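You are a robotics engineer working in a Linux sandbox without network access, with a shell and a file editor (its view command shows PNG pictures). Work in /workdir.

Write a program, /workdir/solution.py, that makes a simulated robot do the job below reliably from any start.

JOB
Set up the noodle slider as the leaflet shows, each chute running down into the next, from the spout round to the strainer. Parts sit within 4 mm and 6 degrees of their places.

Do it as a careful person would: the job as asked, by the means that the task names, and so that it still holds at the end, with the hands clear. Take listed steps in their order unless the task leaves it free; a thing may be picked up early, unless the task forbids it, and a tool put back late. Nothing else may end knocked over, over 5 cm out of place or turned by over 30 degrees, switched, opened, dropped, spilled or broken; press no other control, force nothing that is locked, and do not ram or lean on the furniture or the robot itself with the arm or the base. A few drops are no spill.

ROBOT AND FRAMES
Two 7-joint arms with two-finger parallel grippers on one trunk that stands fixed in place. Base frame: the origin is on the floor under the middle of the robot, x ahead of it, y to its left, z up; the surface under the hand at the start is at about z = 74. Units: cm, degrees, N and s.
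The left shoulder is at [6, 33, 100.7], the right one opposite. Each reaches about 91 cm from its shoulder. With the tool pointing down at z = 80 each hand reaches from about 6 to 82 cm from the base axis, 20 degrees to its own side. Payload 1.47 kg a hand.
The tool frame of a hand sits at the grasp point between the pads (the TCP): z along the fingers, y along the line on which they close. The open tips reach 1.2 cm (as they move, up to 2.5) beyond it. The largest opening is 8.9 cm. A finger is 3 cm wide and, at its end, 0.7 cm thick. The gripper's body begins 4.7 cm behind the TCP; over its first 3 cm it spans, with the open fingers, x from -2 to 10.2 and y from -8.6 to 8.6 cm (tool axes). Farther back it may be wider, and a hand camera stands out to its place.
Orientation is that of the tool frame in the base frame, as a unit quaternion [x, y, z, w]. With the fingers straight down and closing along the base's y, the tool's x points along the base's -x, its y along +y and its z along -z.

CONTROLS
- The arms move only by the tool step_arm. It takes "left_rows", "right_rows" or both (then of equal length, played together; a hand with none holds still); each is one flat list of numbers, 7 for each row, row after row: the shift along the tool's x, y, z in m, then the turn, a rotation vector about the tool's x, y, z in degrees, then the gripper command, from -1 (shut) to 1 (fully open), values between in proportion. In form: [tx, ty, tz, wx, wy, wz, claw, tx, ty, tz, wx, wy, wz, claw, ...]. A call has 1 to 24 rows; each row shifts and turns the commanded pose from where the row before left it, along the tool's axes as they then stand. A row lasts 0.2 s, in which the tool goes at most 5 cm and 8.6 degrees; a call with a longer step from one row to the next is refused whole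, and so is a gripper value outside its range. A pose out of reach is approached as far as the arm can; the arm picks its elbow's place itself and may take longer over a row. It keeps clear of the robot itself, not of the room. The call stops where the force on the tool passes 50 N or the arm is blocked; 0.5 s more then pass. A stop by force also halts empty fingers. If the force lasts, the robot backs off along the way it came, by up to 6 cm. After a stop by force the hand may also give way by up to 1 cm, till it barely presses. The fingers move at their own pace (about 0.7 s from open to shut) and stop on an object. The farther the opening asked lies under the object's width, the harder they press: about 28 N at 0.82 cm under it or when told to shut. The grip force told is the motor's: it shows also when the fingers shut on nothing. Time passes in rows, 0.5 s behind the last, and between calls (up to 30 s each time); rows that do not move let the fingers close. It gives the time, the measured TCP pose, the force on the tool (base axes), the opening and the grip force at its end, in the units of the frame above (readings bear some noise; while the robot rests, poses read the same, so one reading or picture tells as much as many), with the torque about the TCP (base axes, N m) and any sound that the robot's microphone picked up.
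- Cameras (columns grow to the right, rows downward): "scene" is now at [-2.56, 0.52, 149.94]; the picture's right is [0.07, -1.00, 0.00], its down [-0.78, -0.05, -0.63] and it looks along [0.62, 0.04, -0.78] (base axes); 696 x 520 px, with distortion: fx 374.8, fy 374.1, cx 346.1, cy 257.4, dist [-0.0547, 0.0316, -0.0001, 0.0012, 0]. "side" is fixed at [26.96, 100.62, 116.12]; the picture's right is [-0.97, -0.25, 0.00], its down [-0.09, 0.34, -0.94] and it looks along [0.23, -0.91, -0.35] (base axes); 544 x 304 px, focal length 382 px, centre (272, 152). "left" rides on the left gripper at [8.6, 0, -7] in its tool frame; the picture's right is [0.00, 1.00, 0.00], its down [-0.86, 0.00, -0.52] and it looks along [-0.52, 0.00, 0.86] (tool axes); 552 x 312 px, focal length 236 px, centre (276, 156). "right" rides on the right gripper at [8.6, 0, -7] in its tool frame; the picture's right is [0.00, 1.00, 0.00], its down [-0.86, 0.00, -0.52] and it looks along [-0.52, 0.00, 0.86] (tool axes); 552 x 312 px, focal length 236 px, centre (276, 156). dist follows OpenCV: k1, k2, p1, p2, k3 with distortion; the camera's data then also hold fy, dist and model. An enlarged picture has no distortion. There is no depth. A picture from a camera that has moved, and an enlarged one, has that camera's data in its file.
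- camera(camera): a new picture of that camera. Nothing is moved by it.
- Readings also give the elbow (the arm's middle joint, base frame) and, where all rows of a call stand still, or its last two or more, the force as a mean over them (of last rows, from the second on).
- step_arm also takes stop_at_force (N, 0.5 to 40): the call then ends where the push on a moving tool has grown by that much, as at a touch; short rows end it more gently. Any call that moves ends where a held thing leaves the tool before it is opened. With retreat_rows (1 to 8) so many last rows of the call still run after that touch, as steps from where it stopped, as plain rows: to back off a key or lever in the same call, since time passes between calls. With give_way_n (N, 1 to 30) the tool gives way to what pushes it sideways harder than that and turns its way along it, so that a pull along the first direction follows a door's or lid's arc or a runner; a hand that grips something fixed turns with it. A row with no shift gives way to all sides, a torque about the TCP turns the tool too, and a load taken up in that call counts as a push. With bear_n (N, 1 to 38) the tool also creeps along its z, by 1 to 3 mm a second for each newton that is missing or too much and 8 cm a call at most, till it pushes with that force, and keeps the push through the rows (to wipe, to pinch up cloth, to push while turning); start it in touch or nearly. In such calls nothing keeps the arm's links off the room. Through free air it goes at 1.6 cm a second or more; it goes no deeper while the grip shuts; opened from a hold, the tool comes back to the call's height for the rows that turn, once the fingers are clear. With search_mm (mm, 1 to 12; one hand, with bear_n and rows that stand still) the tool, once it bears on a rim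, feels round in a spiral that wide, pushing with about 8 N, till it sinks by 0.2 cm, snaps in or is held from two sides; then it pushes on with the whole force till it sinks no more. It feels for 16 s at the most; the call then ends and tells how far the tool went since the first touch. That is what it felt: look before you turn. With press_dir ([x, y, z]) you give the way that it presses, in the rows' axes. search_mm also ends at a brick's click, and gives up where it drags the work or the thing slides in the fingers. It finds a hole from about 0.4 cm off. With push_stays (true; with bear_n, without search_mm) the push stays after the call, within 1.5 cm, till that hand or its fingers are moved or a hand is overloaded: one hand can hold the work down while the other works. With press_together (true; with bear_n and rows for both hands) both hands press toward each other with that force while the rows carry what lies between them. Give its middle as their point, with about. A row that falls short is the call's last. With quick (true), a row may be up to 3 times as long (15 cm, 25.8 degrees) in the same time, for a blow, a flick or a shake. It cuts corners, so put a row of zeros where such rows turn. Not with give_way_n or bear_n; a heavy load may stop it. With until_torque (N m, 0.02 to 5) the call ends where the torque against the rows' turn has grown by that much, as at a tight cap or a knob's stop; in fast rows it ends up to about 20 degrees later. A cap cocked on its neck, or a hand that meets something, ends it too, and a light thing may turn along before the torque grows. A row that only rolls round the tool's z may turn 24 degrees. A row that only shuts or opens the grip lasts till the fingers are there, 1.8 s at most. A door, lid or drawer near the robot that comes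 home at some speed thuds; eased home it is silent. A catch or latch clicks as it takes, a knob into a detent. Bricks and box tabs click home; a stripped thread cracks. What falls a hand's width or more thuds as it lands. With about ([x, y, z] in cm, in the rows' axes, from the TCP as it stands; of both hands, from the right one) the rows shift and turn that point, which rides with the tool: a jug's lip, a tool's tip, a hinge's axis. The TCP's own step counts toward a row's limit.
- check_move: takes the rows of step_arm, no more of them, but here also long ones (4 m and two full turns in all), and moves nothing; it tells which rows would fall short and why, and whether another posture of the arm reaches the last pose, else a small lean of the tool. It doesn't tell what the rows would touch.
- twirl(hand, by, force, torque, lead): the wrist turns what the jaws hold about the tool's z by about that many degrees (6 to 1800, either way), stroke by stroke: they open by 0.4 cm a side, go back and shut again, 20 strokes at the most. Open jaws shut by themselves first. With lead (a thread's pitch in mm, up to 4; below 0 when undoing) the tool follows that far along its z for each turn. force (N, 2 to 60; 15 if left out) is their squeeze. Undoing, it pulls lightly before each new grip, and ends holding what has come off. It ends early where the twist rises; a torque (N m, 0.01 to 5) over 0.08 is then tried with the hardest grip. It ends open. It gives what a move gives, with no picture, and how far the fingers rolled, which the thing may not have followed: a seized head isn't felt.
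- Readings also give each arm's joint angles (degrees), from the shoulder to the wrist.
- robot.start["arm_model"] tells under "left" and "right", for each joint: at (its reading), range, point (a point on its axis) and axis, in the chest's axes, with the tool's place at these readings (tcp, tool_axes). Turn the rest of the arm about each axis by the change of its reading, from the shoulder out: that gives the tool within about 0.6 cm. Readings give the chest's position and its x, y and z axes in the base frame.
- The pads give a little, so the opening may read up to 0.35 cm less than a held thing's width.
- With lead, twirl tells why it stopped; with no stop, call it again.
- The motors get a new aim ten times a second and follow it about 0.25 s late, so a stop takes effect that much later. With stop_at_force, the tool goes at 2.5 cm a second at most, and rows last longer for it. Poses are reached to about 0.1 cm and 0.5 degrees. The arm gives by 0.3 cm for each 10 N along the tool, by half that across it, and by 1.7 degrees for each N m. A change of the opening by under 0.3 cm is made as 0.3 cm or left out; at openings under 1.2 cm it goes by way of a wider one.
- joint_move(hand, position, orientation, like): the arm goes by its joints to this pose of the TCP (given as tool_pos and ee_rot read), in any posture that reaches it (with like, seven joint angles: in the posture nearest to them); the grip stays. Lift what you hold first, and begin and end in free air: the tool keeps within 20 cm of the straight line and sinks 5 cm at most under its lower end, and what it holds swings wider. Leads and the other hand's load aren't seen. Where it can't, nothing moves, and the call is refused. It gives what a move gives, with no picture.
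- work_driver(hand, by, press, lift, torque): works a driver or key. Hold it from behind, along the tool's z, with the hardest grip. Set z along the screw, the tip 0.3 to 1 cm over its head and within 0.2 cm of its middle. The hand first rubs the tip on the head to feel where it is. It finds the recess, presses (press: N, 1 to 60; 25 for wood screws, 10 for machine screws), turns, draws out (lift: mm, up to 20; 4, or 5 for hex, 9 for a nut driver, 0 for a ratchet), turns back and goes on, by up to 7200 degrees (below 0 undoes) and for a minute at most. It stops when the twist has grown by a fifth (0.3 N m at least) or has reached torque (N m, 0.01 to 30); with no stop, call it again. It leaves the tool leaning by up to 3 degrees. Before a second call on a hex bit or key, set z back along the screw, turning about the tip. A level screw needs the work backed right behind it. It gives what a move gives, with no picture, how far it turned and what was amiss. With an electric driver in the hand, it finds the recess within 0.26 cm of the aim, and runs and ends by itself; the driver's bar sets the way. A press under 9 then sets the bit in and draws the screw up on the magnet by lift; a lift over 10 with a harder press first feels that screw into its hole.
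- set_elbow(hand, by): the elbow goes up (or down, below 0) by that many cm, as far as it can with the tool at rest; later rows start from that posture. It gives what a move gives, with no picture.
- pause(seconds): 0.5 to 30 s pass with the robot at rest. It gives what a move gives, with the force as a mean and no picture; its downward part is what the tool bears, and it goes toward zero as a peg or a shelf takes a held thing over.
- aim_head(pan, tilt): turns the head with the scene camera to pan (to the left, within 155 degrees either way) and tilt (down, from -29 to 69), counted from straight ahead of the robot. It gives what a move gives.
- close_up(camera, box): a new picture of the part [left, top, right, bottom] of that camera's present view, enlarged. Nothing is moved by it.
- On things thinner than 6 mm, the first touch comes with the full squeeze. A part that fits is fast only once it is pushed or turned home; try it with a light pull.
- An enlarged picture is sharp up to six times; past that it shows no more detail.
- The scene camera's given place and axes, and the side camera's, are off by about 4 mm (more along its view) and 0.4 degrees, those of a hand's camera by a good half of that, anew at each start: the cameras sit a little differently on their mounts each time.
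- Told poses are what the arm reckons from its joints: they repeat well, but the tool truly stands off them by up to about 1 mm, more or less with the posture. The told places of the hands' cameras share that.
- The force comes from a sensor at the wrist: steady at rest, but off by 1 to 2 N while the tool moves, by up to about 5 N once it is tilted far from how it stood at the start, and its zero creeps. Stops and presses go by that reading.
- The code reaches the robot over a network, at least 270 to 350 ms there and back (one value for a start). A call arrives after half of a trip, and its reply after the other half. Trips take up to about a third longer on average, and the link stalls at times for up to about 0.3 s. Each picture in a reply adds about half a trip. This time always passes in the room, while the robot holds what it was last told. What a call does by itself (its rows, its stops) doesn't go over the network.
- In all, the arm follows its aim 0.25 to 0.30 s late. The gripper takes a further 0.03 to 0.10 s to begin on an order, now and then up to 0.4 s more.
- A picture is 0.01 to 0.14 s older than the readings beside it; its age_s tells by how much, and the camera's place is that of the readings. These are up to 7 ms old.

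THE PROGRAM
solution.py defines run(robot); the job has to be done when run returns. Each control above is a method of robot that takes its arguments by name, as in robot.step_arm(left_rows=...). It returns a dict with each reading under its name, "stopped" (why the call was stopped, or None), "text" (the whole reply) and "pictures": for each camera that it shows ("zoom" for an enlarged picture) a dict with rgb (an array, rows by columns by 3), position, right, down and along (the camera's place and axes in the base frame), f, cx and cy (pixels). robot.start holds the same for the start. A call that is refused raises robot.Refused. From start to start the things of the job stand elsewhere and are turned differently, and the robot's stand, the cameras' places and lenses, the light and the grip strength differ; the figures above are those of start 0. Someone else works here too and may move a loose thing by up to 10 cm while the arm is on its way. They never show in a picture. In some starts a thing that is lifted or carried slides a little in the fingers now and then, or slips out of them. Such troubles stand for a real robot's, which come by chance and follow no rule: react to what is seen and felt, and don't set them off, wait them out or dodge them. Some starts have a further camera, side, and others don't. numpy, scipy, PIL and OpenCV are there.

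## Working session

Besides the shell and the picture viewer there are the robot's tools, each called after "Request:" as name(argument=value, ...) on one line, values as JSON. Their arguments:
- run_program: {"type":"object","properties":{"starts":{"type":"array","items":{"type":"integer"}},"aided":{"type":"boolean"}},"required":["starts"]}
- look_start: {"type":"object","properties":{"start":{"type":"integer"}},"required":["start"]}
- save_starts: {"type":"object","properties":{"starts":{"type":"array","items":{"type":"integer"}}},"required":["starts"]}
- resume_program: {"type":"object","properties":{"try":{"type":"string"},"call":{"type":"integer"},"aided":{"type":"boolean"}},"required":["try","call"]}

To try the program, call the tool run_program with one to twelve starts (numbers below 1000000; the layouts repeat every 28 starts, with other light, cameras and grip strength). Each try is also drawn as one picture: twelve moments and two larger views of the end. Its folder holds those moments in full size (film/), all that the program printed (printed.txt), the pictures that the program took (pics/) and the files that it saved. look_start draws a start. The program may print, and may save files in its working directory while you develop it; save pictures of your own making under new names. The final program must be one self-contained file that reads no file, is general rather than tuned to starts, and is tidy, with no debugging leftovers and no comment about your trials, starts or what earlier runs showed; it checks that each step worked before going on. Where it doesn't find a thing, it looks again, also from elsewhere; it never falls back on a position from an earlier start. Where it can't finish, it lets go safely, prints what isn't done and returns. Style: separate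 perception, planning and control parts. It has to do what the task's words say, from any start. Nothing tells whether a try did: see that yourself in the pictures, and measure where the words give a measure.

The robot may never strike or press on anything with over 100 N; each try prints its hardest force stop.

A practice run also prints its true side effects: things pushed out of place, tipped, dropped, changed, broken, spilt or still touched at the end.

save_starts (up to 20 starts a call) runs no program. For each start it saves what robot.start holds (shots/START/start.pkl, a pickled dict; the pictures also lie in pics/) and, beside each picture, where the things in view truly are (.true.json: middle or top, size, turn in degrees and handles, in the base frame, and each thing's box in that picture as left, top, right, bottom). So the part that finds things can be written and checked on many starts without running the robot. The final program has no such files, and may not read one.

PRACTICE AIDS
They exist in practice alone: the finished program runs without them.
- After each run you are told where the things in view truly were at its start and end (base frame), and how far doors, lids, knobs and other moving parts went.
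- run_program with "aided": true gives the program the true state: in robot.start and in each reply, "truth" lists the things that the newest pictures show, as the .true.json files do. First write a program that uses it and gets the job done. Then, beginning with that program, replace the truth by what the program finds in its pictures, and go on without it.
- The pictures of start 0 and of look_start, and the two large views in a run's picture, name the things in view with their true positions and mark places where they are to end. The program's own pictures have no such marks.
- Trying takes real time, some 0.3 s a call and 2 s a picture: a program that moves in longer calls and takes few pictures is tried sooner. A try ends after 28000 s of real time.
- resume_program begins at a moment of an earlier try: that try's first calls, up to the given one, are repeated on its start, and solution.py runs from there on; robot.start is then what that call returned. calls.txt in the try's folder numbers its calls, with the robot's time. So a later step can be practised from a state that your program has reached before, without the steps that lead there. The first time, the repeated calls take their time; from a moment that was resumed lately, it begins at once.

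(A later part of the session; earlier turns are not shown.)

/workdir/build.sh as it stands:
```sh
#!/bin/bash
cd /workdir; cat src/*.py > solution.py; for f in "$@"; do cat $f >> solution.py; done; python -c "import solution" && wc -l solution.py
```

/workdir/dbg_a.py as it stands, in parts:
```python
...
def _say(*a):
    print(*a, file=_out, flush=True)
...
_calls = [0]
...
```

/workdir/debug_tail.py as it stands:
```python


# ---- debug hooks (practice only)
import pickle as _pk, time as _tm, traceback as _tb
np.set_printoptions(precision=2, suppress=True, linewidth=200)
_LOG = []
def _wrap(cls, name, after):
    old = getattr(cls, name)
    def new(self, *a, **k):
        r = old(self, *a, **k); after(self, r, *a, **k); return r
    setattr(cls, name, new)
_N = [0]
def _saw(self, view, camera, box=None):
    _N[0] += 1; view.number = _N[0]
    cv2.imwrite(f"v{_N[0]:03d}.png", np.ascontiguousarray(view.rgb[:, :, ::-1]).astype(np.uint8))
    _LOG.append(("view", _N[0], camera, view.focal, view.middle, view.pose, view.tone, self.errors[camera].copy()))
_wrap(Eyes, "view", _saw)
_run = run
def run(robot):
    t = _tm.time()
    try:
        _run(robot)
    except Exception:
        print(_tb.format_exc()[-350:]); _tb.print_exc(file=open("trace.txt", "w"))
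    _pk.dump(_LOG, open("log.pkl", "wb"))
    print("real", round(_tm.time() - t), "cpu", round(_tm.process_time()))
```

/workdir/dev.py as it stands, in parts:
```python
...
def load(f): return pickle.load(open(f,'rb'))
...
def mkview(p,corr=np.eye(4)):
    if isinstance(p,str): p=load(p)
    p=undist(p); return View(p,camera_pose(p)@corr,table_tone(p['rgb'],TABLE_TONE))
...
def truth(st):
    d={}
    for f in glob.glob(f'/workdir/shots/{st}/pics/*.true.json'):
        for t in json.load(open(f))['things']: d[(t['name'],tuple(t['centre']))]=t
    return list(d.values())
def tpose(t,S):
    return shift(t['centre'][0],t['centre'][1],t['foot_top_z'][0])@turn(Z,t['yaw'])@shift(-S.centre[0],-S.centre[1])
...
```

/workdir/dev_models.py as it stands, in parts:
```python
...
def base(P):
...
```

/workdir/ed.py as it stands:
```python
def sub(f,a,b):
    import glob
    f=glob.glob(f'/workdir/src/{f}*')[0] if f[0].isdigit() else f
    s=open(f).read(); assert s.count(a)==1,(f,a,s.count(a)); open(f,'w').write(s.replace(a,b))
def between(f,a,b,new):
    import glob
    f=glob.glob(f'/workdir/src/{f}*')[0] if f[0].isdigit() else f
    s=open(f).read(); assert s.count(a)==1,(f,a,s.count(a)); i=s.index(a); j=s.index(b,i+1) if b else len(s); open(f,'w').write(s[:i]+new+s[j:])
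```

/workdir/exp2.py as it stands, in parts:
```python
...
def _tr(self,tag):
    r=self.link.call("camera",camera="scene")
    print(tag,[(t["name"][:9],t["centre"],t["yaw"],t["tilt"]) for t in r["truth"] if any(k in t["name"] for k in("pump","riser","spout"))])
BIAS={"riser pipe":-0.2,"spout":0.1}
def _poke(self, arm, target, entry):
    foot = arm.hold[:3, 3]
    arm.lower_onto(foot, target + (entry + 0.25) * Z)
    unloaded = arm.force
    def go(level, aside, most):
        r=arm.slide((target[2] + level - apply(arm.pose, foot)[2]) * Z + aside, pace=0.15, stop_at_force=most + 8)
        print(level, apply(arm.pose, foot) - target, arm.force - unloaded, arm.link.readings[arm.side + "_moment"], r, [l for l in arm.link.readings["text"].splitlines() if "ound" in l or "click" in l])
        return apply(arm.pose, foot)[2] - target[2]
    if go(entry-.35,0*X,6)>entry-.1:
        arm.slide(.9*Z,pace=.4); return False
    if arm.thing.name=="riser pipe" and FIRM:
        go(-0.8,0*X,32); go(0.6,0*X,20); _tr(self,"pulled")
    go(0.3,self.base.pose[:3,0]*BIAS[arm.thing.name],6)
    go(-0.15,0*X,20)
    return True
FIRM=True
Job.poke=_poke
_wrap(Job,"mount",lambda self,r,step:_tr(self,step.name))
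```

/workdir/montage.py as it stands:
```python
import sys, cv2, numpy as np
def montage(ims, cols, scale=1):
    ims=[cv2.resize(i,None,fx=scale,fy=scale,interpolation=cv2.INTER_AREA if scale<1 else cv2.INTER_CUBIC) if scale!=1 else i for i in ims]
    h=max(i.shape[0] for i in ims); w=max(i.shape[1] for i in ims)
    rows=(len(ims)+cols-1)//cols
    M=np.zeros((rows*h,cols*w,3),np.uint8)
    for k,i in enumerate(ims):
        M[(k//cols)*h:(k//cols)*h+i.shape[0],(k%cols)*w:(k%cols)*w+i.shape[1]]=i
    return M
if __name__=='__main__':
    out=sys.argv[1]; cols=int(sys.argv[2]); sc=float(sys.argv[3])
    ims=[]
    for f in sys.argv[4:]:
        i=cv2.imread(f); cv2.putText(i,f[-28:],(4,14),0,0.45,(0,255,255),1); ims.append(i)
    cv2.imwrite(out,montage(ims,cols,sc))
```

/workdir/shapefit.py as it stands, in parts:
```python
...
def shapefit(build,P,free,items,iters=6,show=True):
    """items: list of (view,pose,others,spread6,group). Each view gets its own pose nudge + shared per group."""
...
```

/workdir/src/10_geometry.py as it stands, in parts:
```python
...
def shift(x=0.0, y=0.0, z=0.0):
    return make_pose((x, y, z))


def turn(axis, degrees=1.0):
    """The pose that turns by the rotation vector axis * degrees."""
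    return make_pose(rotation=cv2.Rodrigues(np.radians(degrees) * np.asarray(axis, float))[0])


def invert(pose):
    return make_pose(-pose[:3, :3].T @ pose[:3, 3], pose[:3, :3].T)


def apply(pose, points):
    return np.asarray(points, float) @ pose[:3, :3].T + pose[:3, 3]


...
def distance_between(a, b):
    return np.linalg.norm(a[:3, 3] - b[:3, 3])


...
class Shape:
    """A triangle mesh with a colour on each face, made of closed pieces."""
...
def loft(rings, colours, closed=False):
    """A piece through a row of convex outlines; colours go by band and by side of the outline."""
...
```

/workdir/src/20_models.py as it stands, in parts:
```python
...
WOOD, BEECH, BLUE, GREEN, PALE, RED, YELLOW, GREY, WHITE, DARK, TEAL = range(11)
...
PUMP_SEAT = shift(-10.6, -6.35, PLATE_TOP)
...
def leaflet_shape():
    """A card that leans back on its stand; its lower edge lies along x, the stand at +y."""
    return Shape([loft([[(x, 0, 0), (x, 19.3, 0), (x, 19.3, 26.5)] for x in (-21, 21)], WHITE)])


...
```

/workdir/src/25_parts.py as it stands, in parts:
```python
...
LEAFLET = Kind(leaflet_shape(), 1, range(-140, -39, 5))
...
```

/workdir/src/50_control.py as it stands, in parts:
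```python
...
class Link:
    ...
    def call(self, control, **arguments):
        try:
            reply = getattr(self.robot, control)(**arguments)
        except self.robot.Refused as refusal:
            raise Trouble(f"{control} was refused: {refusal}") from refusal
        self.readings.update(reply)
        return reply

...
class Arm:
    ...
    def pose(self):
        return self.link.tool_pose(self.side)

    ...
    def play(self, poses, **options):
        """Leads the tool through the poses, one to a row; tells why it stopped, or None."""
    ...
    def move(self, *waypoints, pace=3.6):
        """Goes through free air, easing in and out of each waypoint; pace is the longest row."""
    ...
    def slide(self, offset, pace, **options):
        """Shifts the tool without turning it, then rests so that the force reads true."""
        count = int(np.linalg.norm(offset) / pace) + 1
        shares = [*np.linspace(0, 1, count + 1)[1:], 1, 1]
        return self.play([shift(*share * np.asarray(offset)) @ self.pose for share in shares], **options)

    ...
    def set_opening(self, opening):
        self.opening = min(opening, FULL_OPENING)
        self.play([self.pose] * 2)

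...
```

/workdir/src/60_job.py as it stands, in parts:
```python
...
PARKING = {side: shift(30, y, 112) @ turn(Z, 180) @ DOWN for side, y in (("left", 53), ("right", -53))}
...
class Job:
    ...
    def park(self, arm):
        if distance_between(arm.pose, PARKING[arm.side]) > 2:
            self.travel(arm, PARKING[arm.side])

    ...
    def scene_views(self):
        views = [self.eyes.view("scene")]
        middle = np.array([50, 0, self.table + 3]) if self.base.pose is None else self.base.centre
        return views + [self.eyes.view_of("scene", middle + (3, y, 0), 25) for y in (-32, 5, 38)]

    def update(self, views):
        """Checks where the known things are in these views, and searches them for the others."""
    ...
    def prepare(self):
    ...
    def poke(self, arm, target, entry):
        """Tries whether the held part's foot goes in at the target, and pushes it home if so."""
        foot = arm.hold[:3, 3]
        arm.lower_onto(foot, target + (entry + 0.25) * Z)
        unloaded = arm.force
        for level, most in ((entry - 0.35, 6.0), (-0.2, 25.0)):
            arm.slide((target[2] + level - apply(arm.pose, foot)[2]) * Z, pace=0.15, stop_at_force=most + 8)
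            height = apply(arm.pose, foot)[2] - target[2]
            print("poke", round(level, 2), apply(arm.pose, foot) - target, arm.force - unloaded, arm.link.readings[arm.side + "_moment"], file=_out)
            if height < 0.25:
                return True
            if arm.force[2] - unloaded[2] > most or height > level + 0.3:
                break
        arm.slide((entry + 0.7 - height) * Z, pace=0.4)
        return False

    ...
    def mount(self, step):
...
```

Request:
resume_program(try="017_start0", call=521, aided=true)

```text
start 0: the program ran to its end; ended at 1077 s after 91 calls; force stops 0; side effects: none; picture: runs/018_start0/film.png
truly, at the start (base frame, cm): shortest pillar middle [55.2, 44.8, 76.8], turned -165.0 degrees; noodle chute middle [34.5, -12.0, 76.4], turned 83.0 degrees; short pillar middle [64.3, 37.5, 79.7], turned -98.0 degrees; noodle chute middle [40.3, -30.0, 76.4], turned -123.0 degrees; tall pillar middle [62.2, 21.5, 82.0], turned -98.0 degrees; noodle chute middle [52.7, -25.5, 76.4], turned 93.0 degrees; tallest pillar middle [63.6, 32.2, 84.2], turned -98.0 degrees; noodle chute middle [68.7, -17.2, 76.4], turned -95.0 degrees; water pump middle [41.1, 25.1, 76.0], turned -110.0 degrees; noodle strainer middle [52.9, 52.9, 75.6], turned -105.0 degrees; dipping cup middle [52.3, 25.0, 76.8], turned 96.0 degrees; riser pipe middle [65.0, 42.9, 85.0], turned -98.0 degrees; water spout middle [36.3, 35.9, 76.1], turned -113.0 degrees; slider base middle [50.3, 0.0, 76.6], turned -90.0 degrees; pillar holder middle [63.6, 32.2, 75.0], turned -98.0 degrees
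truly, at the end (base frame, cm): shortest pillar middle [44.0, -5.5, 77.5], turned 180.0 degrees; noodle chute middle [44.0, -5.5, 81.4], turned 90.0 degrees; short pillar middle [52.4, -11.0, 79.7], turned -179.0 degrees; noodle chute middle [52.4, -11.0, 85.9], turned -179.0 degrees; tall pillar middle [58.0, -2.5, 82.0], turned -90.0 degrees; noodle chute middle [58.0, -2.5, 90.4], turned -90.0 degrees; tallest pillar middle [49.5, 3.0, 84.2], turned -90.0 degrees; noodle chute middle [49.5, 3.0, 94.9], turned 0.0 degrees; water pump middle [44.1, 10.7, 78.0], turned -90.0 degrees; noodle strainer middle [44.0, 3.1, 77.6], turned -108.0 degrees; dipping cup middle [56.1, 10.6, 78.8], turned 94.0 degrees; riser pipe middle [43.8, 10.3, 89.0], turned -90.0 degrees; water spout middle [43.5, 6.1, 99.8], turned -90.0 degrees
0.9500000000000001 [-0.04 -0.02  0.93] [-0.2 -0.3  0.2] [0.03, -0.08, 0.01] None []
-0.8 [ 0.09 -0.19  0.09] [-2.   0.5 13.6] [0.13, 0.23, 0.04] None []
0.6 [ 0.13 -0.2   0.1 ] [-0.5 -0.5  5. ] [-0.08, -0.04, 0.02] None []
pulled [('water pum', [44.1, 10.7, 78.0], -90.0, 0), ('riser pip', [44.1, 10.7, 89.0], -90.0, 0), ('water spo', [36.3, 35.9, 76.1], -113.0, 0)]
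0.3 [0.04 0.08 0.1 ] [-0.3 -1.2  2.9] [-0.23, 0.0, 0.01] None []
-0.15 [0.03 0.07 0.1 ] [-1.3 -0.8  8.1] [-0.13, 0.17, 0.02] None []
riser pipe [('water pum', [44.1, 10.7, 78.0], -90.0, 0), ('riser pip', [44.1, 10.7, 89.0], -90.0, 0), ('water spo', [36.3, 35.9, 76.1], -113.0, 0)]
0.9500000000000001 [ 0.08 -0.02  1.26] [ 0.  -0.2  4.6] [-0.07, -0.01, 0.03] None []
0.9500000000000001 [ 0.01 -0.07  0.99] [ 0.1  0.1 -0.1] [-0.03, -0.05, 0.03] None []
0.3 [ 0.02 -0.09  0.31] [ 0.1  0.  -0.2] [-0.01, -0.04, 0.03] None []
-0.15 [ 0.   -0.1  -0.05] [0.1 0.1 2.5] [-0.07, 0.0, 0.02] None []
spout [('water pum', [44.1, 10.7, 78.0], -90.0, 0), ('riser pip', [43.8, 10.3, 89.0], -90.0, 3), ('water spo', [43.5, 6.1, 99.8], -90.0, 5)]
real 220 cpu 6
```

```bash
cd /workdir && python - <<'E'
s=open('exp2.py').read()
s=s.replace('''go(-0.8,0*X,32); go(0.6,0*X,20); _tr(self,"pulled")''','''go(-1.9,0*X,32); print(arm.link.readings["text"][-300:]); arm.slide(2.7*Z,pace=.3); print(apply(arm.pose, foot) - target, arm.force - unloaded); _tr(self,"pulled")''')
open('exp2.py','w').write(s)
E
./build.sh debug_tail.py dbg_a.py exp2.py
```

```text
1585 solution.py
```

Request:
resume_program(try="017_start0", call=521, aided=true)

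```text
start 0: the program ran to its end; ended at 1074 s after 87 calls; force stops 0; side effects: none; picture: runs/019_start0/film.png
truly, at the start (base frame, cm): shortest pillar middle [55.2, 44.8, 76.8], turned -165.0 degrees; noodle chute middle [34.5, -12.0, 76.4], turned 83.0 degrees; short pillar middle [64.3, 37.5, 79.7], turned -98.0 degrees; noodle chute middle [40.3, -30.0, 76.4], turned -123.0 degrees; tall pillar middle [62.2, 21.5, 82.0], turned -98.0 degrees; noodle chute middle [52.7, -25.5, 76.4], turned 93.0 degrees; tallest pillar middle [63.6, 32.2, 84.2], turned -98.0 degrees; noodle chute middle [68.7, -17.2, 76.4], turned -95.0 degrees; water pump middle [41.1, 25.1, 76.0], turned -110.0 degrees; noodle strainer middle [52.9, 52.9, 75.6], turned -105.0 degrees; dipping cup middle [52.3, 25.0, 76.8], turned 96.0 degrees; riser pipe middle [65.0, 42.9, 85.0], turned -98.0 degrees; water spout middle [36.3, 35.9, 76.1], turned -113.0 degrees; slider base middle [50.3, 0.0, 76.6], turned -90.0 degrees; pillar holder middle [63.6, 32.2, 75.0], turned -98.0 degrees
truly, at the end (base frame, cm): shortest pillar middle [44.0, -5.5, 77.5], turned 180.0 degrees; noodle chute middle [44.0, -5.5, 81.4], turned 90.0 degrees; short pillar middle [52.4, -11.0, 79.7], turned -179.0 degrees; noodle chute middle [52.4, -11.0, 85.9], turned -179.0 degrees; tall pillar middle [58.0, -2.5, 82.0], turned -90.0 degrees; noodle chute middle [58.0, -2.5, 90.4], turned -90.0 degrees; tallest pillar middle [49.5, 3.0, 84.2], turned -90.0 degrees; noodle chute middle [49.5, 3.0, 94.9], turned 0.0 degrees; water pump middle [44.1, 10.7, 78.0], turned -90.0 degrees; noodle strainer middle [44.0, 3.1, 77.6], turned -108.0 degrees; dipping cup middle [56.1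, 10.6, 78.8], turned 94.0 degrees; riser pipe middle [44.1, 10.3, 89.0], turned -90.0 degrees; water spout middle [44.1, 6.1, 99.8], turned -90.0 degrees
0.9500000000000001 [-0.06 -0.04  0.94] [-0.5  0.3  0. ] [0.05, 0.03, 0.01] None []
-1.9 [ 0.59 -0.66  0.12] [-3.8  0.4 30.3] [0.03, 0.58, -0.04] it fell short []
angles: [56.9, -67.8, -40.9, 114.6, -43.6, 118.9, 14.4]
right_elbow: [-5.1, -56.31, 115.51]
left joints allow a turn about the tool's z of: [130.0, -220.0]
chest position: [-0.05, -0.02, 100.72]
chest axes: [[1.0, 0.0, 0.0005], [0.0, 1.0, 0.0001], [-0.0005, -0.0001, 1.0]]
head pan, tilt: [3.1, 51.9]
[ 0.12 -0.08  0.78] [-0.7 -0.5 -0.1]
pulled [('water pum', [44.1, 10.7, 78.0], -90.0, 0), ('riser pip', [44.1, 10.7, 89.7], -90.0, 0), ('water spo', [36.3, 35.9, 76.1], -113.0, 0)]
0.3 [0.04 0.1  0.31] [-0.6 -1.1 -0.3] [-0.15, 0.08, 0.0] None []
-0.15 [0.01 0.08 0.06] [-1.6 -0.1  4. ] [-0.04, 0.27, 0.01] None []
riser pipe [('water pum', [44.1, 10.7, 78.0], -90.0, 0), ('riser pip', [44.1, 10.7, 89.0], -90.0, 0), ('water spo', [36.3, 35.9, 76.1], -113.0, 0)]
0.9500000000000001 [0.07 0.05 1.27] [-0.2 -0.1  4.4] [-0.11, -0.03, 0.04] None []
0.9500000000000001 [ 0.01 -0.04  1.  ] [-0.2  0.  -0.1] [-0.03, -0.06, 0.04] None []
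0.3 [ 0.   -0.15  0.27] [0.  0.1 0. ] [-0.03, -0.02, 0.03] None []
-0.15 [-0.   -0.15 -0.04] [-0.4 -0.1  3. ] [0.01, -0.04, 0.04] None []
spout [('water pum', [44.1, 10.7, 78.0], -90.0, 0), ('riser pip', [44.1, 10.3, 89.0], -90.0, 2), ('water spo', [44.1, 6.1, 99.8], -90.0, 5)]
real 216 cpu 5
```

```bash
cd /workdir && python - <<'E'
s=open('exp2.py').read()
s=s.replace('FIRM=True','FIRM=False')
s=s.replace('''    go(-0.15,0*X,20)
''','''    go(-0.15,0*X,20)
    if arm.thing.name=="spout":
        home=arm.pose.copy(); P=self.base.pose@PUMP_SEAT@shift(z=4)
        def rocked(a): return shift(z=-0.05)@P@turn(Y,a)@invert(P)@home
        arm.play([rocked(a) for a in np.linspace(0,-3.6,8)]+[rocked(-3.6)]*2); _tr(self,"rocked"); print(arm.force-unloaded)
        arm.play([rocked(a) for a in np.linspace(-3.6,-0.6,8)]+[rocked(-0.6)]*2); _tr(self,"back")
        arm.opening=3.2; held=arm.thing; arm.thing=None; arm.play([arm.pose]*2); _tr(self,"opened")
        for t in (1,5,25): self.link.call("pause",seconds=t); _tr(self,"waited %d"%t)
        arm.thing=held
''')
s=s.replace('''("pump","riser","spout"))])''','''("riser","spout"))])''').replace('t["name"][:9],','')
open('exp2.py','w').write(s)
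E
./build.sh debug_tail.py dbg_a.py exp2.py
```

```text
1593 solution.py
```

Request:
resume_program(try="017_start0", call=521, aided=true)

```text
start 0: the program ran to its end; ended at 1093 s after 84 calls; force stops 0; side effects: none; picture: runs/020_start0/film.png
truly, at the start (base frame, cm): shortest pillar middle [55.2, 44.8, 76.8], turned -165.0 degrees; noodle chute middle [34.5, -12.0, 76.4], turned 83.0 degrees; short pillar middle [64.3, 37.5, 79.7], turned -98.0 degrees; noodle chute middle [40.3, -30.0, 76.4], turned -123.0 degrees; tall pillar middle [62.2, 21.5, 82.0], turned -98.0 degrees; noodle chute middle [52.7, -25.5, 76.4], turned 93.0 degrees; tallest pillar middle [63.6, 32.2, 84.2], turned -98.0 degrees; noodle chute middle [68.7, -17.2, 76.4], turned -95.0 degrees; water pump middle [41.1, 25.1, 76.0], turned -110.0 degrees; noodle strainer middle [52.9, 52.9, 75.6], turned -105.0 degrees; dipping cup middle [52.3, 25.0, 76.8], turned 96.0 degrees; riser pipe middle [65.0, 42.9, 85.0], turned -98.0 degrees; water spout middle [36.3, 35.9, 76.1], turned -113.0 degrees; slider base middle [50.3, 0.0, 76.6], turned -90.0 degrees; pillar holder middle [63.6, 32.2, 75.0], turned -98.0 degrees
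truly, at the end (base frame, cm): shortest pillar middle [44.0, -5.5, 77.5], turned 180.0 degrees; noodle chute middle [44.0, -5.5, 81.4], turned 90.0 degrees; short pillar middle [52.4, -11.0, 79.7], turned -179.0 degrees; noodle chute middle [52.4, -11.0, 85.9], turned -179.0 degrees; tall pillar middle [58.0, -2.5, 82.0], turned -90.0 degrees; noodle chute middle [58.0, -2.5, 90.4], turned -90.0 degrees; tallest pillar middle [49.5, 3.0, 84.2], turned -90.0 degrees; noodle chute middle [49.5, 3.0, 94.9], turned 0.0 degrees; water pump middle [44.1, 10.7, 78.0], turned -90.0 degrees; noodle strainer middle [44.0, 3.1, 77.6], turned -108.0 degrees; dipping cup middle [56.1, 10.6, 78.8], turned 94.0 degrees; riser pipe middle [44.0, 10.3, 89.0], turned -90.0 degrees; water spout middle [44.0, 6.1, 99.8], turned -90.0 degrees
0.9500000000000001 [-0.08 -0.09  0.94] [0.2 0.4 0. ] [-0.02, -0.01, 0.02] None []
0.3 [-0.04  0.09  0.31] [ 0.2 -0.8  0.4] [-0.14, 0.04, 0.02] None []
-0.15 [-0.01  0.08  0.06] [-0.6 -0.5  4.1] [0.02, 0.07, 0.01] None []
riser pipe [([44.1, 10.7, 89.0], -90.0, 0), ([36.3, 35.9, 76.1], -113.0, 0)]
0.9500000000000001 [ 0.02 -0.01  0.89] [-0.2  0.2  0. ] [0.0, -0.07, 0.04] None []
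0.3 [ 0.01 -0.14  0.33] [ 0.   0.3 -0.2] [-0.04, -0.04, 0.03] None []
-0.15 [ 0.05 -0.11  0.02] [-0.5  0.6  2.8] [-0.07, -0.04, 0.04] None []
rocked [([44.1, 11.3, 89.0], -90.0, 3), ([44.2, 8.2, 100.3], -90.0, 3)]
[-0.1  0.3  4.8]
back [([44.1, 10.8, 89.0], -90.0, 1), ([44.2, 7.3, 100.1], -90.0, 1)]
opened [([44.0, 10.3, 89.0], -90.0, 2), ([44.0, 6.1, 99.8], -90.0, 5)]
waited 1 [([44.0, 10.3, 89.0], -90.0, 2), ([44.0, 6.1, 99.8], -90.0, 5)]
waited 5 [([44.0, 10.3, 89.0], -90.0, 2), ([44.0, 6.1, 99.8], -90.0, 5)]
waited 25 [([44.0, 10.3, 89.0], -90.0, 2), ([44.0, 6.1, 99.8], -90.0, 5)]
spout [([44.0, 10.3, 89.0], -90.0, 2), ([44.0, 6.1, 99.8], -90.0, 5)]
real 192 cpu 5
```

```bash
cd /workdir && python - <<'E'
from dev import *
for st in range(14):
    for t in truth(st):
        if 'leaf' in t['name']: print(st,{k:v for k,v in t.items() if k!='name'})
print(os.listdir('shots/0/pics'))
ims=[]
for st in range(14):
    S=load(f'shots/{st}/start.pkl')
    if 'side' in S['pictures']: ims.append(cv2.resize(S['pictures']['side']['rgb'][:,:,::-1],None,fx=1,fy=1)); print('side',st)
cv2.imwrite('tmp/m1.png',montage(ims[:4],2))
E
```

```text
1 {'centre': [71.4, -0.1, 87.3], 'size': [42.0, 19.3, 26.5], 'yaw': -92.0, 'tilt': 0, 'foot_top_z': [74.0, 100.5], 'box': [1, 176, 262, 312]}
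2 {'centre': [78.8, 2.3, 87.3], 'size': [42.0, 19.3, 26.5], 'yaw': -101.0, 'tilt': 0, 'foot_top_z': [74.0, 100.5], 'box': [0, 177, 182, 312]}
3 {'centre': [78.8, -0.5, 87.3], 'size': [42.0, 19.3, 26.5], 'yaw': -91.0, 'tilt': 0, 'foot_top_z': [74.0, 100.5], 'box': [24, 214, 243, 312]}
4 {'centre': [77.2, 8.4, 87.3], 'size': [42.0, 19.3, 26.5], 'yaw': -93.0, 'tilt': 0, 'foot_top_z': [74.0, 100.5], 'box': [0, 205, 227, 312]}
5 {'centre': [81.5, -3.1, 87.3], 'size': [42.0, 19.3, 26.5], 'yaw': -92.0, 'tilt': 0, 'foot_top_z': [74.0, 100.5], 'box': [0, 202, 203, 312]}
6 {'centre': [77.4, 1.0, 87.3], 'size': [42.0, 19.3, 26.5], 'yaw': -88.0, 'tilt': 0, 'foot_top_z': [74.0, 100.5], 'box': [0, 208, 220, 312]}
7 {'centre': [74.3, -7.5, 87.3], 'size': [42.0, 19.3, 26.5], 'yaw': -108.0, 'tilt': 0, 'foot_top_z': [74.0, 100.5], 'box': [0, 165, 234, 312]}
8 {'centre': [84.4, 8.1, 87.3], 'size': [42.0, 19.3, 26.5], 'yaw': -93.0, 'tilt': 0, 'foot_top_z': [74.0, 100.5], 'box': [0, 216, 225, 312]}
10 {'centre': [78.6, -8.8, 87.3], 'size': [42.0, 19.3, 26.5], 'yaw': -91.0, 'tilt': 0, 'foot_top_z': [74.0, 100.5], 'box': [0, 203, 189, 312]}
['000_scene.png', '000_left.json', '000_left.png', '000_side.true.json', '000_scene.json', '000_scene.true.json', '000_right.true.json', '000_right.png', '000_left.true.json', '000_side.json', '000_right.json', '000_side.png']
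side 0
side 1
side 2
side 3
side 4
side 5
side 6
side 7
side 8
side 9
side 10
side 11
side 12
side 13
```

View /workdir/tmp/m1.png

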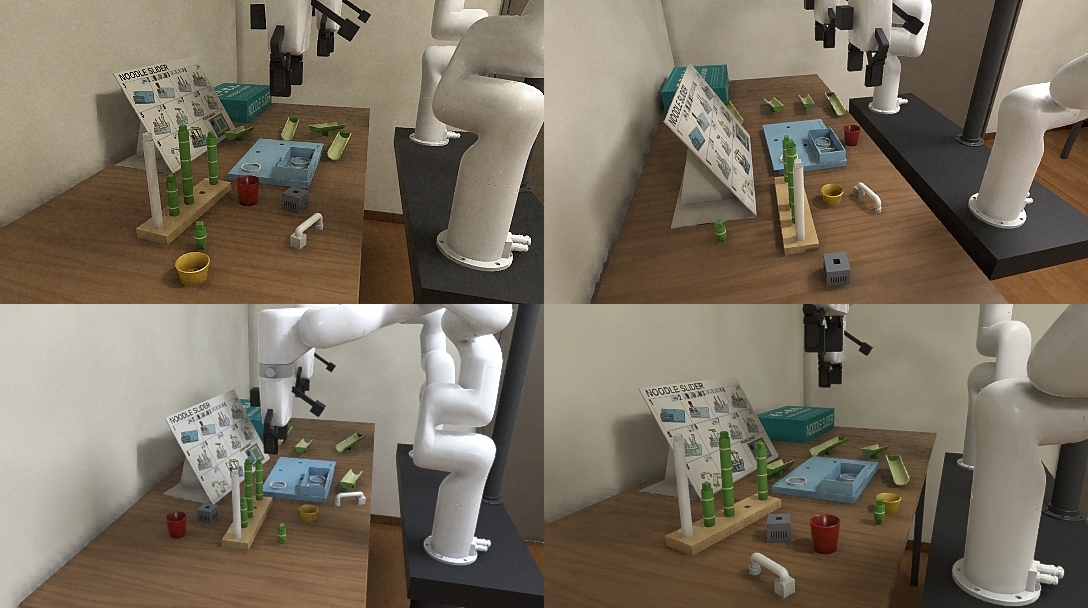

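```bash
cd /workdir && cat > t8.py <<'E'
from shapefit import *
def leaf(half,y0,d,h): return Shape([loft([[(x, y0, 0), (x, 19.3, 0), (x, d, h)] for x in (-half, half)], WHITE)])
items=[]
for st in (1,2,3,4,5,6,7,8,10):
    S=load(f'shots/{st}/start.pkl'); t=[t for t in truth(st) if 'leaf' in t['name']][0]
    T=tpose(t,LEAFLET.shape)
    for cam in ('side','scene'):
        items.append((mkview(S['pictures'][cam]),T,[],np.array([.5,.5,.5,.4,.4,.5]),len(items)))
Q=shapefit(leaf,dict(half=21,y0=0,d=15.2,h=26.4),['half','y0','d','h'],items,iters=8)
E
python t8.py | cut -c1-100
```

```text
half=21.038±0.035 y0=0.026±0.078 d=14.902±0.107 h=26.343±0.053 | groups [[-0.66, 0.06, 0.24, -0.14, 
```

View /workdir/tmp/m1.png

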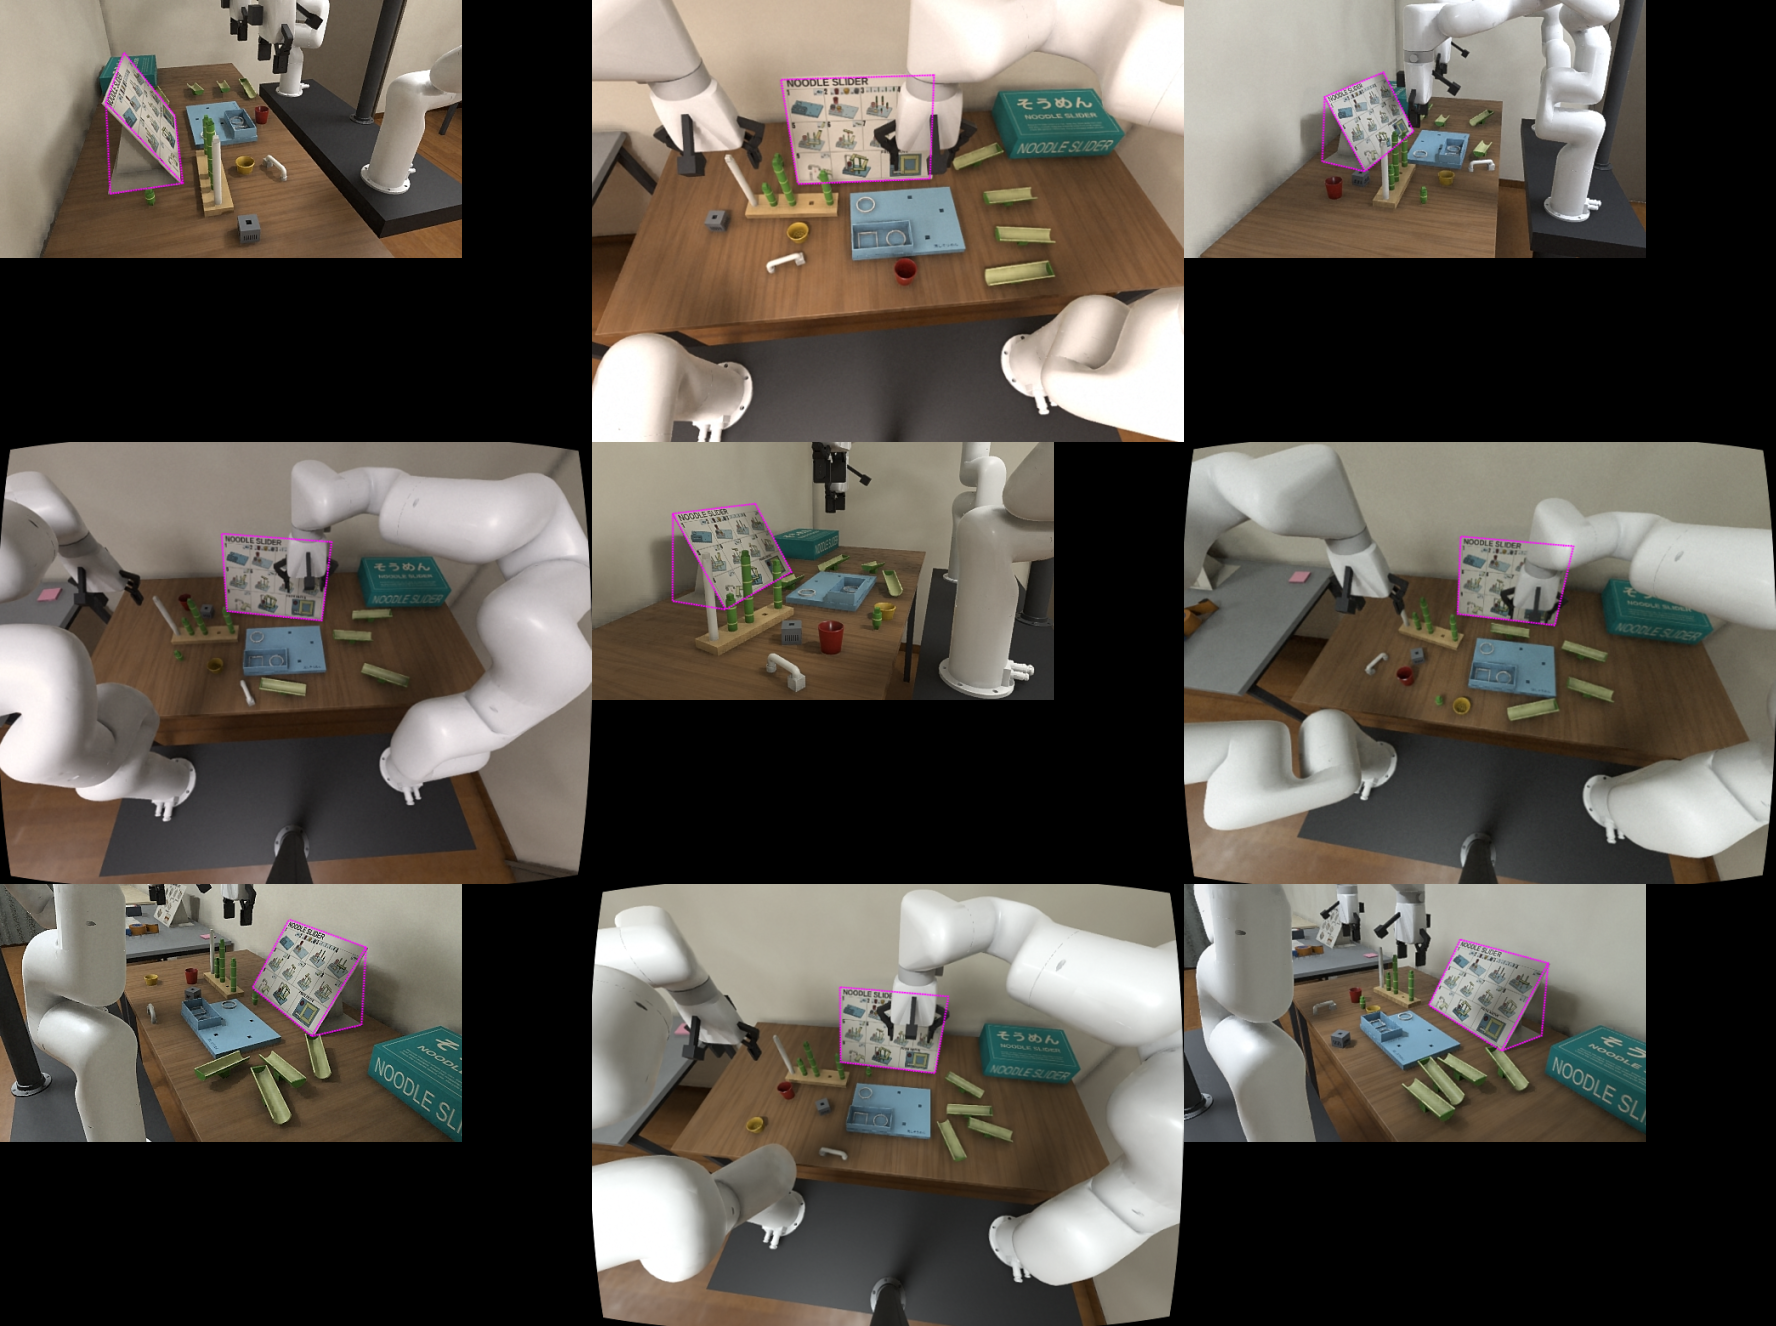

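```bash
cd /workdir && python - <<'E'
from ed import *
sub('20','(x, 19.3, 26.5)]','(x, 14.9, 26.4)]')
sub('60','''            print("poke", round(level, 2), apply(arm.pose, foot) - target, arm.force - unloaded, arm.link.readings[arm.side + "_moment"], file=_out)
''','')
E
cat > exp3.py <<'E'

_wrap(Job, "poke", lambda self, r, arm, target, entry: _say("   poke", r, apply(arm.pose, arm.hold[:3, 3]) - target, arm.force))
def _run(robot):
    job = Job(robot)
    job.prepare()
    for step in job.steps:
        for attempt in range(3):
            if any(thing.step is step for thing in job.things): break
            try:
                job.mount(step)
            except (Trouble, IndexError) as t:
                print("TROUBLE", step.name, _calls[0], repr(t)[:80])
                for arm in job.arms.values():
                    if arm.thing is not None: return
                    if distance_between(arm.pose, PARKING[arm.side]) > 2:
                        arm.set_opening(min(max(arm.width, arm.opening)+1.5,8.8)); arm.move(arm.pose @ shift(z=-7)); job.park(arm)
                job.update(job.scene_views())
        else: return
    for arm in job.arms.values():
        job.park(arm)
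    print("ALL")
E
./build.sh debug_tail.py dbg_a.py exp3.py
```

```text
1566 solution.py
```

Request:
run_program(starts=[2,3,4,5,6,7], aided=true)

```text
start 2: the program ran to its end; ended at 737 s after 412 calls; force stops 0; side effects: none; picture: runs/021_start2/film.png
truly, at the start (base frame, cm): shortest pillar middle [48.3, 39.4, 76.8], turned 115.0 degrees; noodle chute middle [32.8, 0.8, 76.4], turned -99.0 degrees; short pillar middle [59.5, 36.9, 79.7], turned -90.0 degrees; noodle chute middle [35.6, -34.9, 76.4], turned 60.0 degrees; tall pillar middle [59.5, 20.7, 82.0], turned -90.0 degrees; noodle chute middle [53.8, -27.4, 76.4], turned -92.0 degrees; tallest pillar middle [59.5, 31.5, 84.2], turned -90.0 degrees; noodle chute middle [64.9, -37.5, 76.4], turned 84.0 degrees; water pump middle [71.7, 32.4, 76.0], turned -8.0 degrees; noodle strainer middle [43.5, 25.4, 75.6], turned -66.0 degrees; dipping cup middle [76.8, 41.9, 76.8], turned -23.0 degrees; riser pipe middle [59.5, 42.3, 85.0], turned -90.0 degrees; water spout middle [32.6, 13.6, 76.1], turned 23.0 degrees; slider base middle [50.3, 0.0, 76.6], turned -90.0 degrees; pillar holder middle [59.5, 31.5, 75.0], turned -90.0 degrees; slider leaflet middle [78.8, 2.3, 87.3], turned -101.0 degrees
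truly, at the end (base frame, cm): shortest pillar middle [43.9, -5.4, 77.5], turned 90.0 degrees; noodle chute middle [52.4, -10.9, 85.9], turned 179.0 degrees; short pillar middle [52.3, -11.0, 79.7], turned 179.0 degrees; noodle chute middle [43.9, -5.4, 81.4], turned 89.0 degrees; tall pillar middle [57.9, -2.5, 82.0], turned -90.0 degrees; noodle chute middle [50.9, 6.2, 79.8], turned -7.0 degrees; tallest pillar middle [49.4, 3.0, 84.2], turned -90.0 degrees; noodle chute middle [57.9, -2.5, 90.4], turned -91.0 degrees; water pump middle [43.9, 10.7, 78.0], turned -1.0 degrees; noodle strainer middle [43.9, 3.2, 77.6], turned -63.0 degrees; dipping cup middle [56.0, 10.7, 78.8], turned -26.0 degrees; riser pipe middle [59.5, 42.3, 85.0], turned -90.0 degrees; water spout middle [32.6, 13.6, 76.1], turned 23.0 degrees
TROUBLE pump 107 Trouble('the pump slipped out of the fingers')
TROUBLE chute on the tallest pillar 396 Trouble("the chute on the tallest pillar isn't in its place")
TROUBLE chute on the tallest pillar 404 IndexError('list index out of range')
TROUBLE chute on the tallest pillar 408 IndexError('list index out of range')
real 916 cpu 44

start 3: the program ran to its end; ended at 469 s after 236 calls; force stops 0; side effects: none; picture: runs/021_start3/film.png
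truly, at the start (base frame, cm): shortest pillar middle [27.1, 18.4, 76.8], turned -3.0 degrees; noodle chute middle [28.2, -12.1, 76.4], turned 108.0 degrees; short pillar middle [57.5, 34.3, 79.7], turned -102.0 degrees; noodle chute middle [38.1, -31.2, 76.4], turned -99.0 degrees; tall pillar middle [54.0, 18.4, 82.0], turned -102.0 degrees; noodle chute middle [54.1, -30.6, 76.4], turned 69.0 degrees; tallest pillar middle [56.4, 29.0, 84.2], turned -102.0 degrees; noodle chute middle [60.4, -2.7, 76.4], turned -88.0 degrees; water pump middle [44.2, 30.9, 76.0], turned 113.0 degrees; noodle strainer middle [26.5, 10.8, 75.6], turned -152.0 degrees; dipping cup middle [34.4, 32.0, 76.8], turned 171.0 degrees; riser pipe middle [58.7, 39.5, 85.0], turned -102.0 degrees; water spout middle [39.2, 45.0, 76.1], turned -25.0 degrees; slider base middle [45.3, -5.0, 76.6], turned -90.0 degrees; slider leaflet middle [78.8, -0.5, 87.3], turned -91.0 degrees; pillar holder middle [56.4, 29.0, 75.0], turned -102.0 degrees
truly, at the end (base frame, cm): shortest pillar middle [38.9, -10.5, 77.5], turned 0.0 degrees; noodle chute middle [28.2, -12.1, 76.4], turned 108.0 degrees; short pillar middle [57.5, 34.3, 79.7], turned -102.0 degrees; noodle chute middle [38.1, -31.2, 76.4], turned -99.0 degrees; tall pillar middle [52.9, -7.5, 82.0], turned -91.0 degrees; noodle chute middle [54.1, -30.6, 76.4], turned 69.0 degrees; tallest pillar middle [44.4, -2.0, 84.2], turned -90.0 degrees; noodle chute middle [60.4, -2.7, 76.4], turned -88.0 degrees; water pump middle [38.9, 5.6, 78.0], turned 90.0 degrees; noodle strainer middle [38.9, -1.9, 77.6], turned -151.0 degrees; dipping cup middle [50.9, 5.5, 78.8], turned 170.0 degrees; riser pipe middle [58.7, 39.5, 85.0], turned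 -102.0 degrees; water spout middle [39.2, 45.0, 76.1], turned -25.0 degrees; slider base middle [45.3, -5.0, 76.6], turned -90.0 degrees; slider leaflet middle [78.8, -0.5, 87.3], turned -91.0 degrees; pillar holder middle [56.4, 29.0, 75.0], turned -102.0 degrees
TROUBLE dipping cup 44 Trouble("the dipping cup isn't where it was")
TROUBLE tall pillar 234 Trouble('the left arm stopped: it fell short')
ning(min(max(arm.width, arm.opening)+1.5,8.8)); arm.move(arm.pose @ shift(z=-7)); job.park(arm)
                                                               ~~~~~~~~^^^^^^^^^^^^^^^^^^^^^^^^
  File "solution.py", line 1123, in move
    raise Trouble(f"the {self.side} arm stopped: {stopped}")
<run_path>.Trouble: the left arm stopped: it fell short

real 512 cpu 31

start 4: the program ran to its end; ended at 621 s after 359 calls; force stops 0; side effects: none; picture: runs/021_start4/film.png
truly, at the start (base frame, cm): shortest pillar middle [61.9, 16.0, 76.8], turned 48.0 degrees; noodle chute middle [34.1, -16.6, 76.4], turned 18.0 degrees; short pillar middle [58.5, 42.7, 79.7], turned -91.0 degrees; noodle chute middle [39.1, -30.5, 76.4], turned -101.0 degrees; tall pillar middle [58.1, 26.5, 82.0], turned -91.0 degrees; noodle chute middle [46.5, -24.0, 76.4], turned 88.0 degrees; tallest pillar middle [58.4, 37.3, 84.2], turned -91.0 degrees; noodle chute middle [58.5, -23.2, 76.4], turned -118.0 degrees; water pump middle [43.0, 30.5, 76.0], turned -150.0 degrees; noodle strainer middle [32.6, 52.7, 75.6], turned -179.0 degrees; dipping cup middle [48.3, 46.6, 76.8], turned -20.0 degrees; riser pipe middle [58.7, 48.1, 85.0], turned -91.0 degrees; water spout middle [25.3, 22.3, 76.1], turned -96.0 degrees; slider base middle [45.3, 5.0, 76.6], turned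 -90.0 degrees; pillar holder middle [58.4, 37.3, 75.0], turned -91.0 degrees; slider leaflet middle [77.2, 8.4, 87.3], turned -93.0 degrees
truly, at the end (base frame, cm): shortest pillar middle [39.0, -0.4, 77.5], turned 90.0 degrees; noodle chute middle [34.1, -16.6, 76.4], turned 18.0 degrees; short pillar middle [47.4, -6.0, 79.7], turned -90.0 degrees; noodle chute middle [39.1, -30.5, 76.4], turned -101.0 degrees; tall pillar middle [53.0, 2.5, 82.0], turned -91.0 degrees; noodle chute middle [46.5, -24.0, 76.4], turned 88.0 degrees; tallest pillar middle [44.5, 8.0, 84.2], turned -91.0 degrees; noodle chute middle [58.5, -23.2, 76.4], turned -118.0 degrees; water pump middle [38.9, 15.7, 78.0], turned 180.0 degrees; noodle strainer middle [39.0, 8.2, 77.6], turned 179.0 degrees; dipping cup middle [51.1, 15.6, 78.8], turned -21.0 degrees; riser pipe middle [58.7, 48.1, 85.0], turned -91.0 degrees; water spout middle [25.3, 22.3, 76.1], turned -96.0 degrees
TROUBLE pump 109 Trouble('the pump slipped out of the fingers')
TROUBLE chute on the shortest pillar 343 Trouble('no grasp takes the chute to its place')
TROUBLE chute on the shortest pillar 351 Trouble('no grasp takes the chute to its place')
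TROUBLE chute on the shortest pillar 355 Trouble('no grasp takes the chute to its place')
real 784 cpu 41

start 5: the program ran to its end; ended at 438 s after 228 calls; force stops 0; side effects: sm pillar1 is still touched; picture: runs/021_start5/film.png
truly, at the start (base frame, cm): shortest pillar middle [47.8, 30.5, 76.8], turned 24.0 degrees; noodle chute middle [36.7, -30.5, 76.4], turned 90.0 degrees; short pillar middle [64.6, 39.2, 79.7], turned -82.0 degrees; noodle chute middle [43.6, -26.7, 76.4], turned -93.0 degrees; tall pillar middle [66.8, 23.1, 82.0], turned -82.0 degrees; noodle chute middle [51.2, -26.1, 76.4], turned 89.0 degrees; tallest pillar middle [65.4, 33.8, 84.2], turned -82.0 degrees; noodle chute middle [62.2, -32.0, 76.4], turned -107.0 degrees; water pump middle [30.2, 8.5, 76.0], turned 35.0 degrees; noodle strainer middle [48.6, 22.4, 75.6], turned -14.0 degrees; dipping cup middle [48.5, 39.5, 76.8], turned -81.0 degrees; riser pipe middle [63.9, 44.5, 85.0], turned -82.0 degrees; water spout middle [33.5, 36.6, 76.1], turned -172.0 degrees; slider base middle [50.3, 0.0, 76.6], turned -90.0 degrees; pillar holder middle [65.4, 33.8, 75.0], turned -82.0 degrees; slider leaflet middle [81.5, -3.1, 87.3], turned -92.0 degrees
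truly, at the end (base frame, cm): shortest pillar middle [44.1, -5.5, 77.5], turned 0.0 degrees; noodle chute middle [36.7, -30.5, 76.4], turned 90.0 degrees; short pillar middle [56.6, -5.2, 97.6], turned -170.0 degrees; noodle chute middle [43.6, -26.7, 76.4], turned -93.0 degrees; tall pillar middle [58.1, -2.5, 82.0], turned -90.0 degrees; noodle chute middle [51.2, -26.1, 76.4], turned 89.0 degrees; tallest pillar middle [49.6, 3.0, 84.2], turned -91.0 degrees; noodle chute middle [62.2, -32.0, 76.4], turned -107.0 degrees; water pump middle [44.1, 10.6, 78.0], turned 0.0 degrees; noodle strainer middle [44.1, 3.1, 77.6], turned -11.0 degrees; dipping cup middle [56.1, 10.6, 78.8], turned -87.0 degrees; riser pipe middle [63.9, 44.5, 85.0], turned -82.0 degrees; water spout middle [33.5, 36.6, 76.1], turned -172.0 degrees; slider base middle [50.4, 0.0, 76.6], turned -90.0 degrees; slider leaflet middle [81.5, -3.1, 87.3], turned -92.0 degrees
TROUBLE short pillar 228 Trouble('the left arm stopped: it fell short')
real 511 cpu 31

start 6: the program ran to its end; ended at 849 s after 449 calls; force stops 0; side effects: none; picture: runs/021_start6/film.png
truly, at the start (base frame, cm): shortest pillar middle [36.0, 47.0, 76.8], turned -120.0 degrees; noodle chute middle [29.1, -35.4, 76.4], turned -77.0 degrees; short pillar middle [57.2, 40.6, 79.7], turned -88.0 degrees; noodle chute middle [49.1, -27.5, 76.4], turned -129.0 degrees; tall pillar middle [57.7, 24.4, 82.0], turned -88.0 degrees; noodle chute middle [62.2, -4.2, 76.4], turned -92.0 degrees; tallest pillar middle [57.4, 35.2, 84.2], turned -88.0 degrees; noodle chute middle [60.2, -29.9, 76.4], turned -96.0 degrees; water pump middle [60.9, 10.6, 76.0], turned -4.0 degrees; noodle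 strainer middle [28.8, 32.0, 75.6], turned 79.0 degrees; dipping cup middle [29.7, 20.7, 76.8], turned -74.0 degrees; riser pipe middle [57.1, 46.0, 85.0], turned -88.0 degrees; water spout middle [27.5, 3.0, 76.1], turned 34.0 degrees; slider base middle [45.3, 0.0, 76.6], turned -90.0 degrees; slider leaflet middle [77.4, 1.0, 87.3], turned -88.0 degrees; pillar holder middle [57.4, 35.2, 75.0], turned -88.0 degrees
truly, at the end (base frame, cm): shortest pillar middle [39.0, -5.5, 77.5], turned -90.0 degrees; noodle chute middle [44.5, 3.0, 94.9], turned 0.0 degrees; short pillar middle [47.5, -11.0, 79.7], turned -90.0 degrees; noodle chute middle [47.5, -11.0, 85.9], turned -180.0 degrees; tall pillar middle [53.0, -2.5, 82.0], turned -90.0 degrees; noodle chute middle [53.0, -2.5, 90.4], turned -90.0 degrees; tallest pillar middle [44.5, 3.0, 84.2], turned -90.0 degrees; noodle chute middle [39.0, -5.5, 81.4], turned 90.0 degrees; water pump middle [39.0, 10.6, 78.0], turned 0.0 degrees; noodle strainer middle [39.0, 3.0, 77.7], turned 93.0 degrees; dipping cup middle [51.0, 10.5, 78.8], turned -76.0 degrees; riser pipe middle [39.1, 10.2, 89.0], turned -90.0 degrees; water spout middle [39.1, 6.0, 99.8], turned -90.0 degrees
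ALL
real 1048 cpu 43

start 7: the program ran to its end; ended at 658 s after 380 calls; force stops 0; side effects: none; picture: runs/021_start7/film.png
truly, at the start (base frame, cm): shortest pillar middle [70.4, 44.8, 76.8], turned 82.0 degrees; noodle chute middle [27.8, -33.5, 76.4], turned 85.0 degrees; short pillar middle [52.8, 39.8, 79.7], turned -90.0 degrees; noodle chute middle [40.3, -32.7, 76.4], turned -103.0 degrees; tall pillar middle [52.8, 23.6, 82.0], turned -90.0 degrees; noodle chute middle [52.0, -25.2, 76.4], turned -96.0 degrees; tallest pillar middle [52.8, 34.4, 84.2], turned -90.0 degrees; noodle chute middle [56.6, -40.9, 76.4], turned 6.0 degrees; water pump middle [33.6, 22.4, 76.0], turned -10.0 degrees; noodle strainer middle [69.0, 24.2, 75.6], turned -80.0 degrees; dipping cup middle [42.8, 41.7, 76.8], turned -72.0 degrees; riser pipe middle [52.8, 45.2, 85.0], turned -90.0 degrees; water spout middle [27.7, 15.0, 76.1], turned 171.0 degrees; slider base middle [45.3, 0.0, 76.6], turned -90.0 degrees; pillar holder middle [52.8, 34.4, 75.0], turned -90.0 degrees; slider leaflet middle [74.3, -7.5, 87.3], turned -108.0 degrees
truly, at the end (base frame, cm): shortest pillar middle [38.9, -5.4, 77.5], turned 90.0 degrees; noodle chute middle [39.1, -11.7, 78.6], turned 88.0 degrees; short pillar middle [47.4, -11.0, 79.7], turned -90.0 degrees; noodle chute middle [40.3, -32.7, 76.4], turned -103.0 degrees; tall pillar middle [53.0, -2.5, 82.0], turned -90.0 degrees; noodle chute middle [52.0, -25.2, 76.4], turned -96.0 degrees; tallest pillar middle [44.4, 3.0, 84.2], turned -90.0 degrees; noodle chute middle [56.6, -40.9, 76.4], turned 6.0 degrees; water pump middle [39.0, 10.6, 78.0], turned 0.0 degrees; noodle strainer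 middle [39.0, 3.2, 77.6], turned -81.0 degrees; dipping cup middle [51.0, 10.6, 78.8], turned -70.0 degrees; riser pipe middle [52.8, 45.2, 85.0], turned -90.0 degrees; water spout middle [27.7, 15.0, 76.1], turned 171.0 degrees
TROUBLE chute on the shortest pillar 364 Trouble("the chute on the shortest pillar isn't in its place")
TROUBLE chute on the shortest pillar 372 Trouble('no grasp takes the chute to its place')
TROUBLE chute on the shortest pillar 376 Trouble('no grasp takes the chute to its place')
real 858 cpu 36
```

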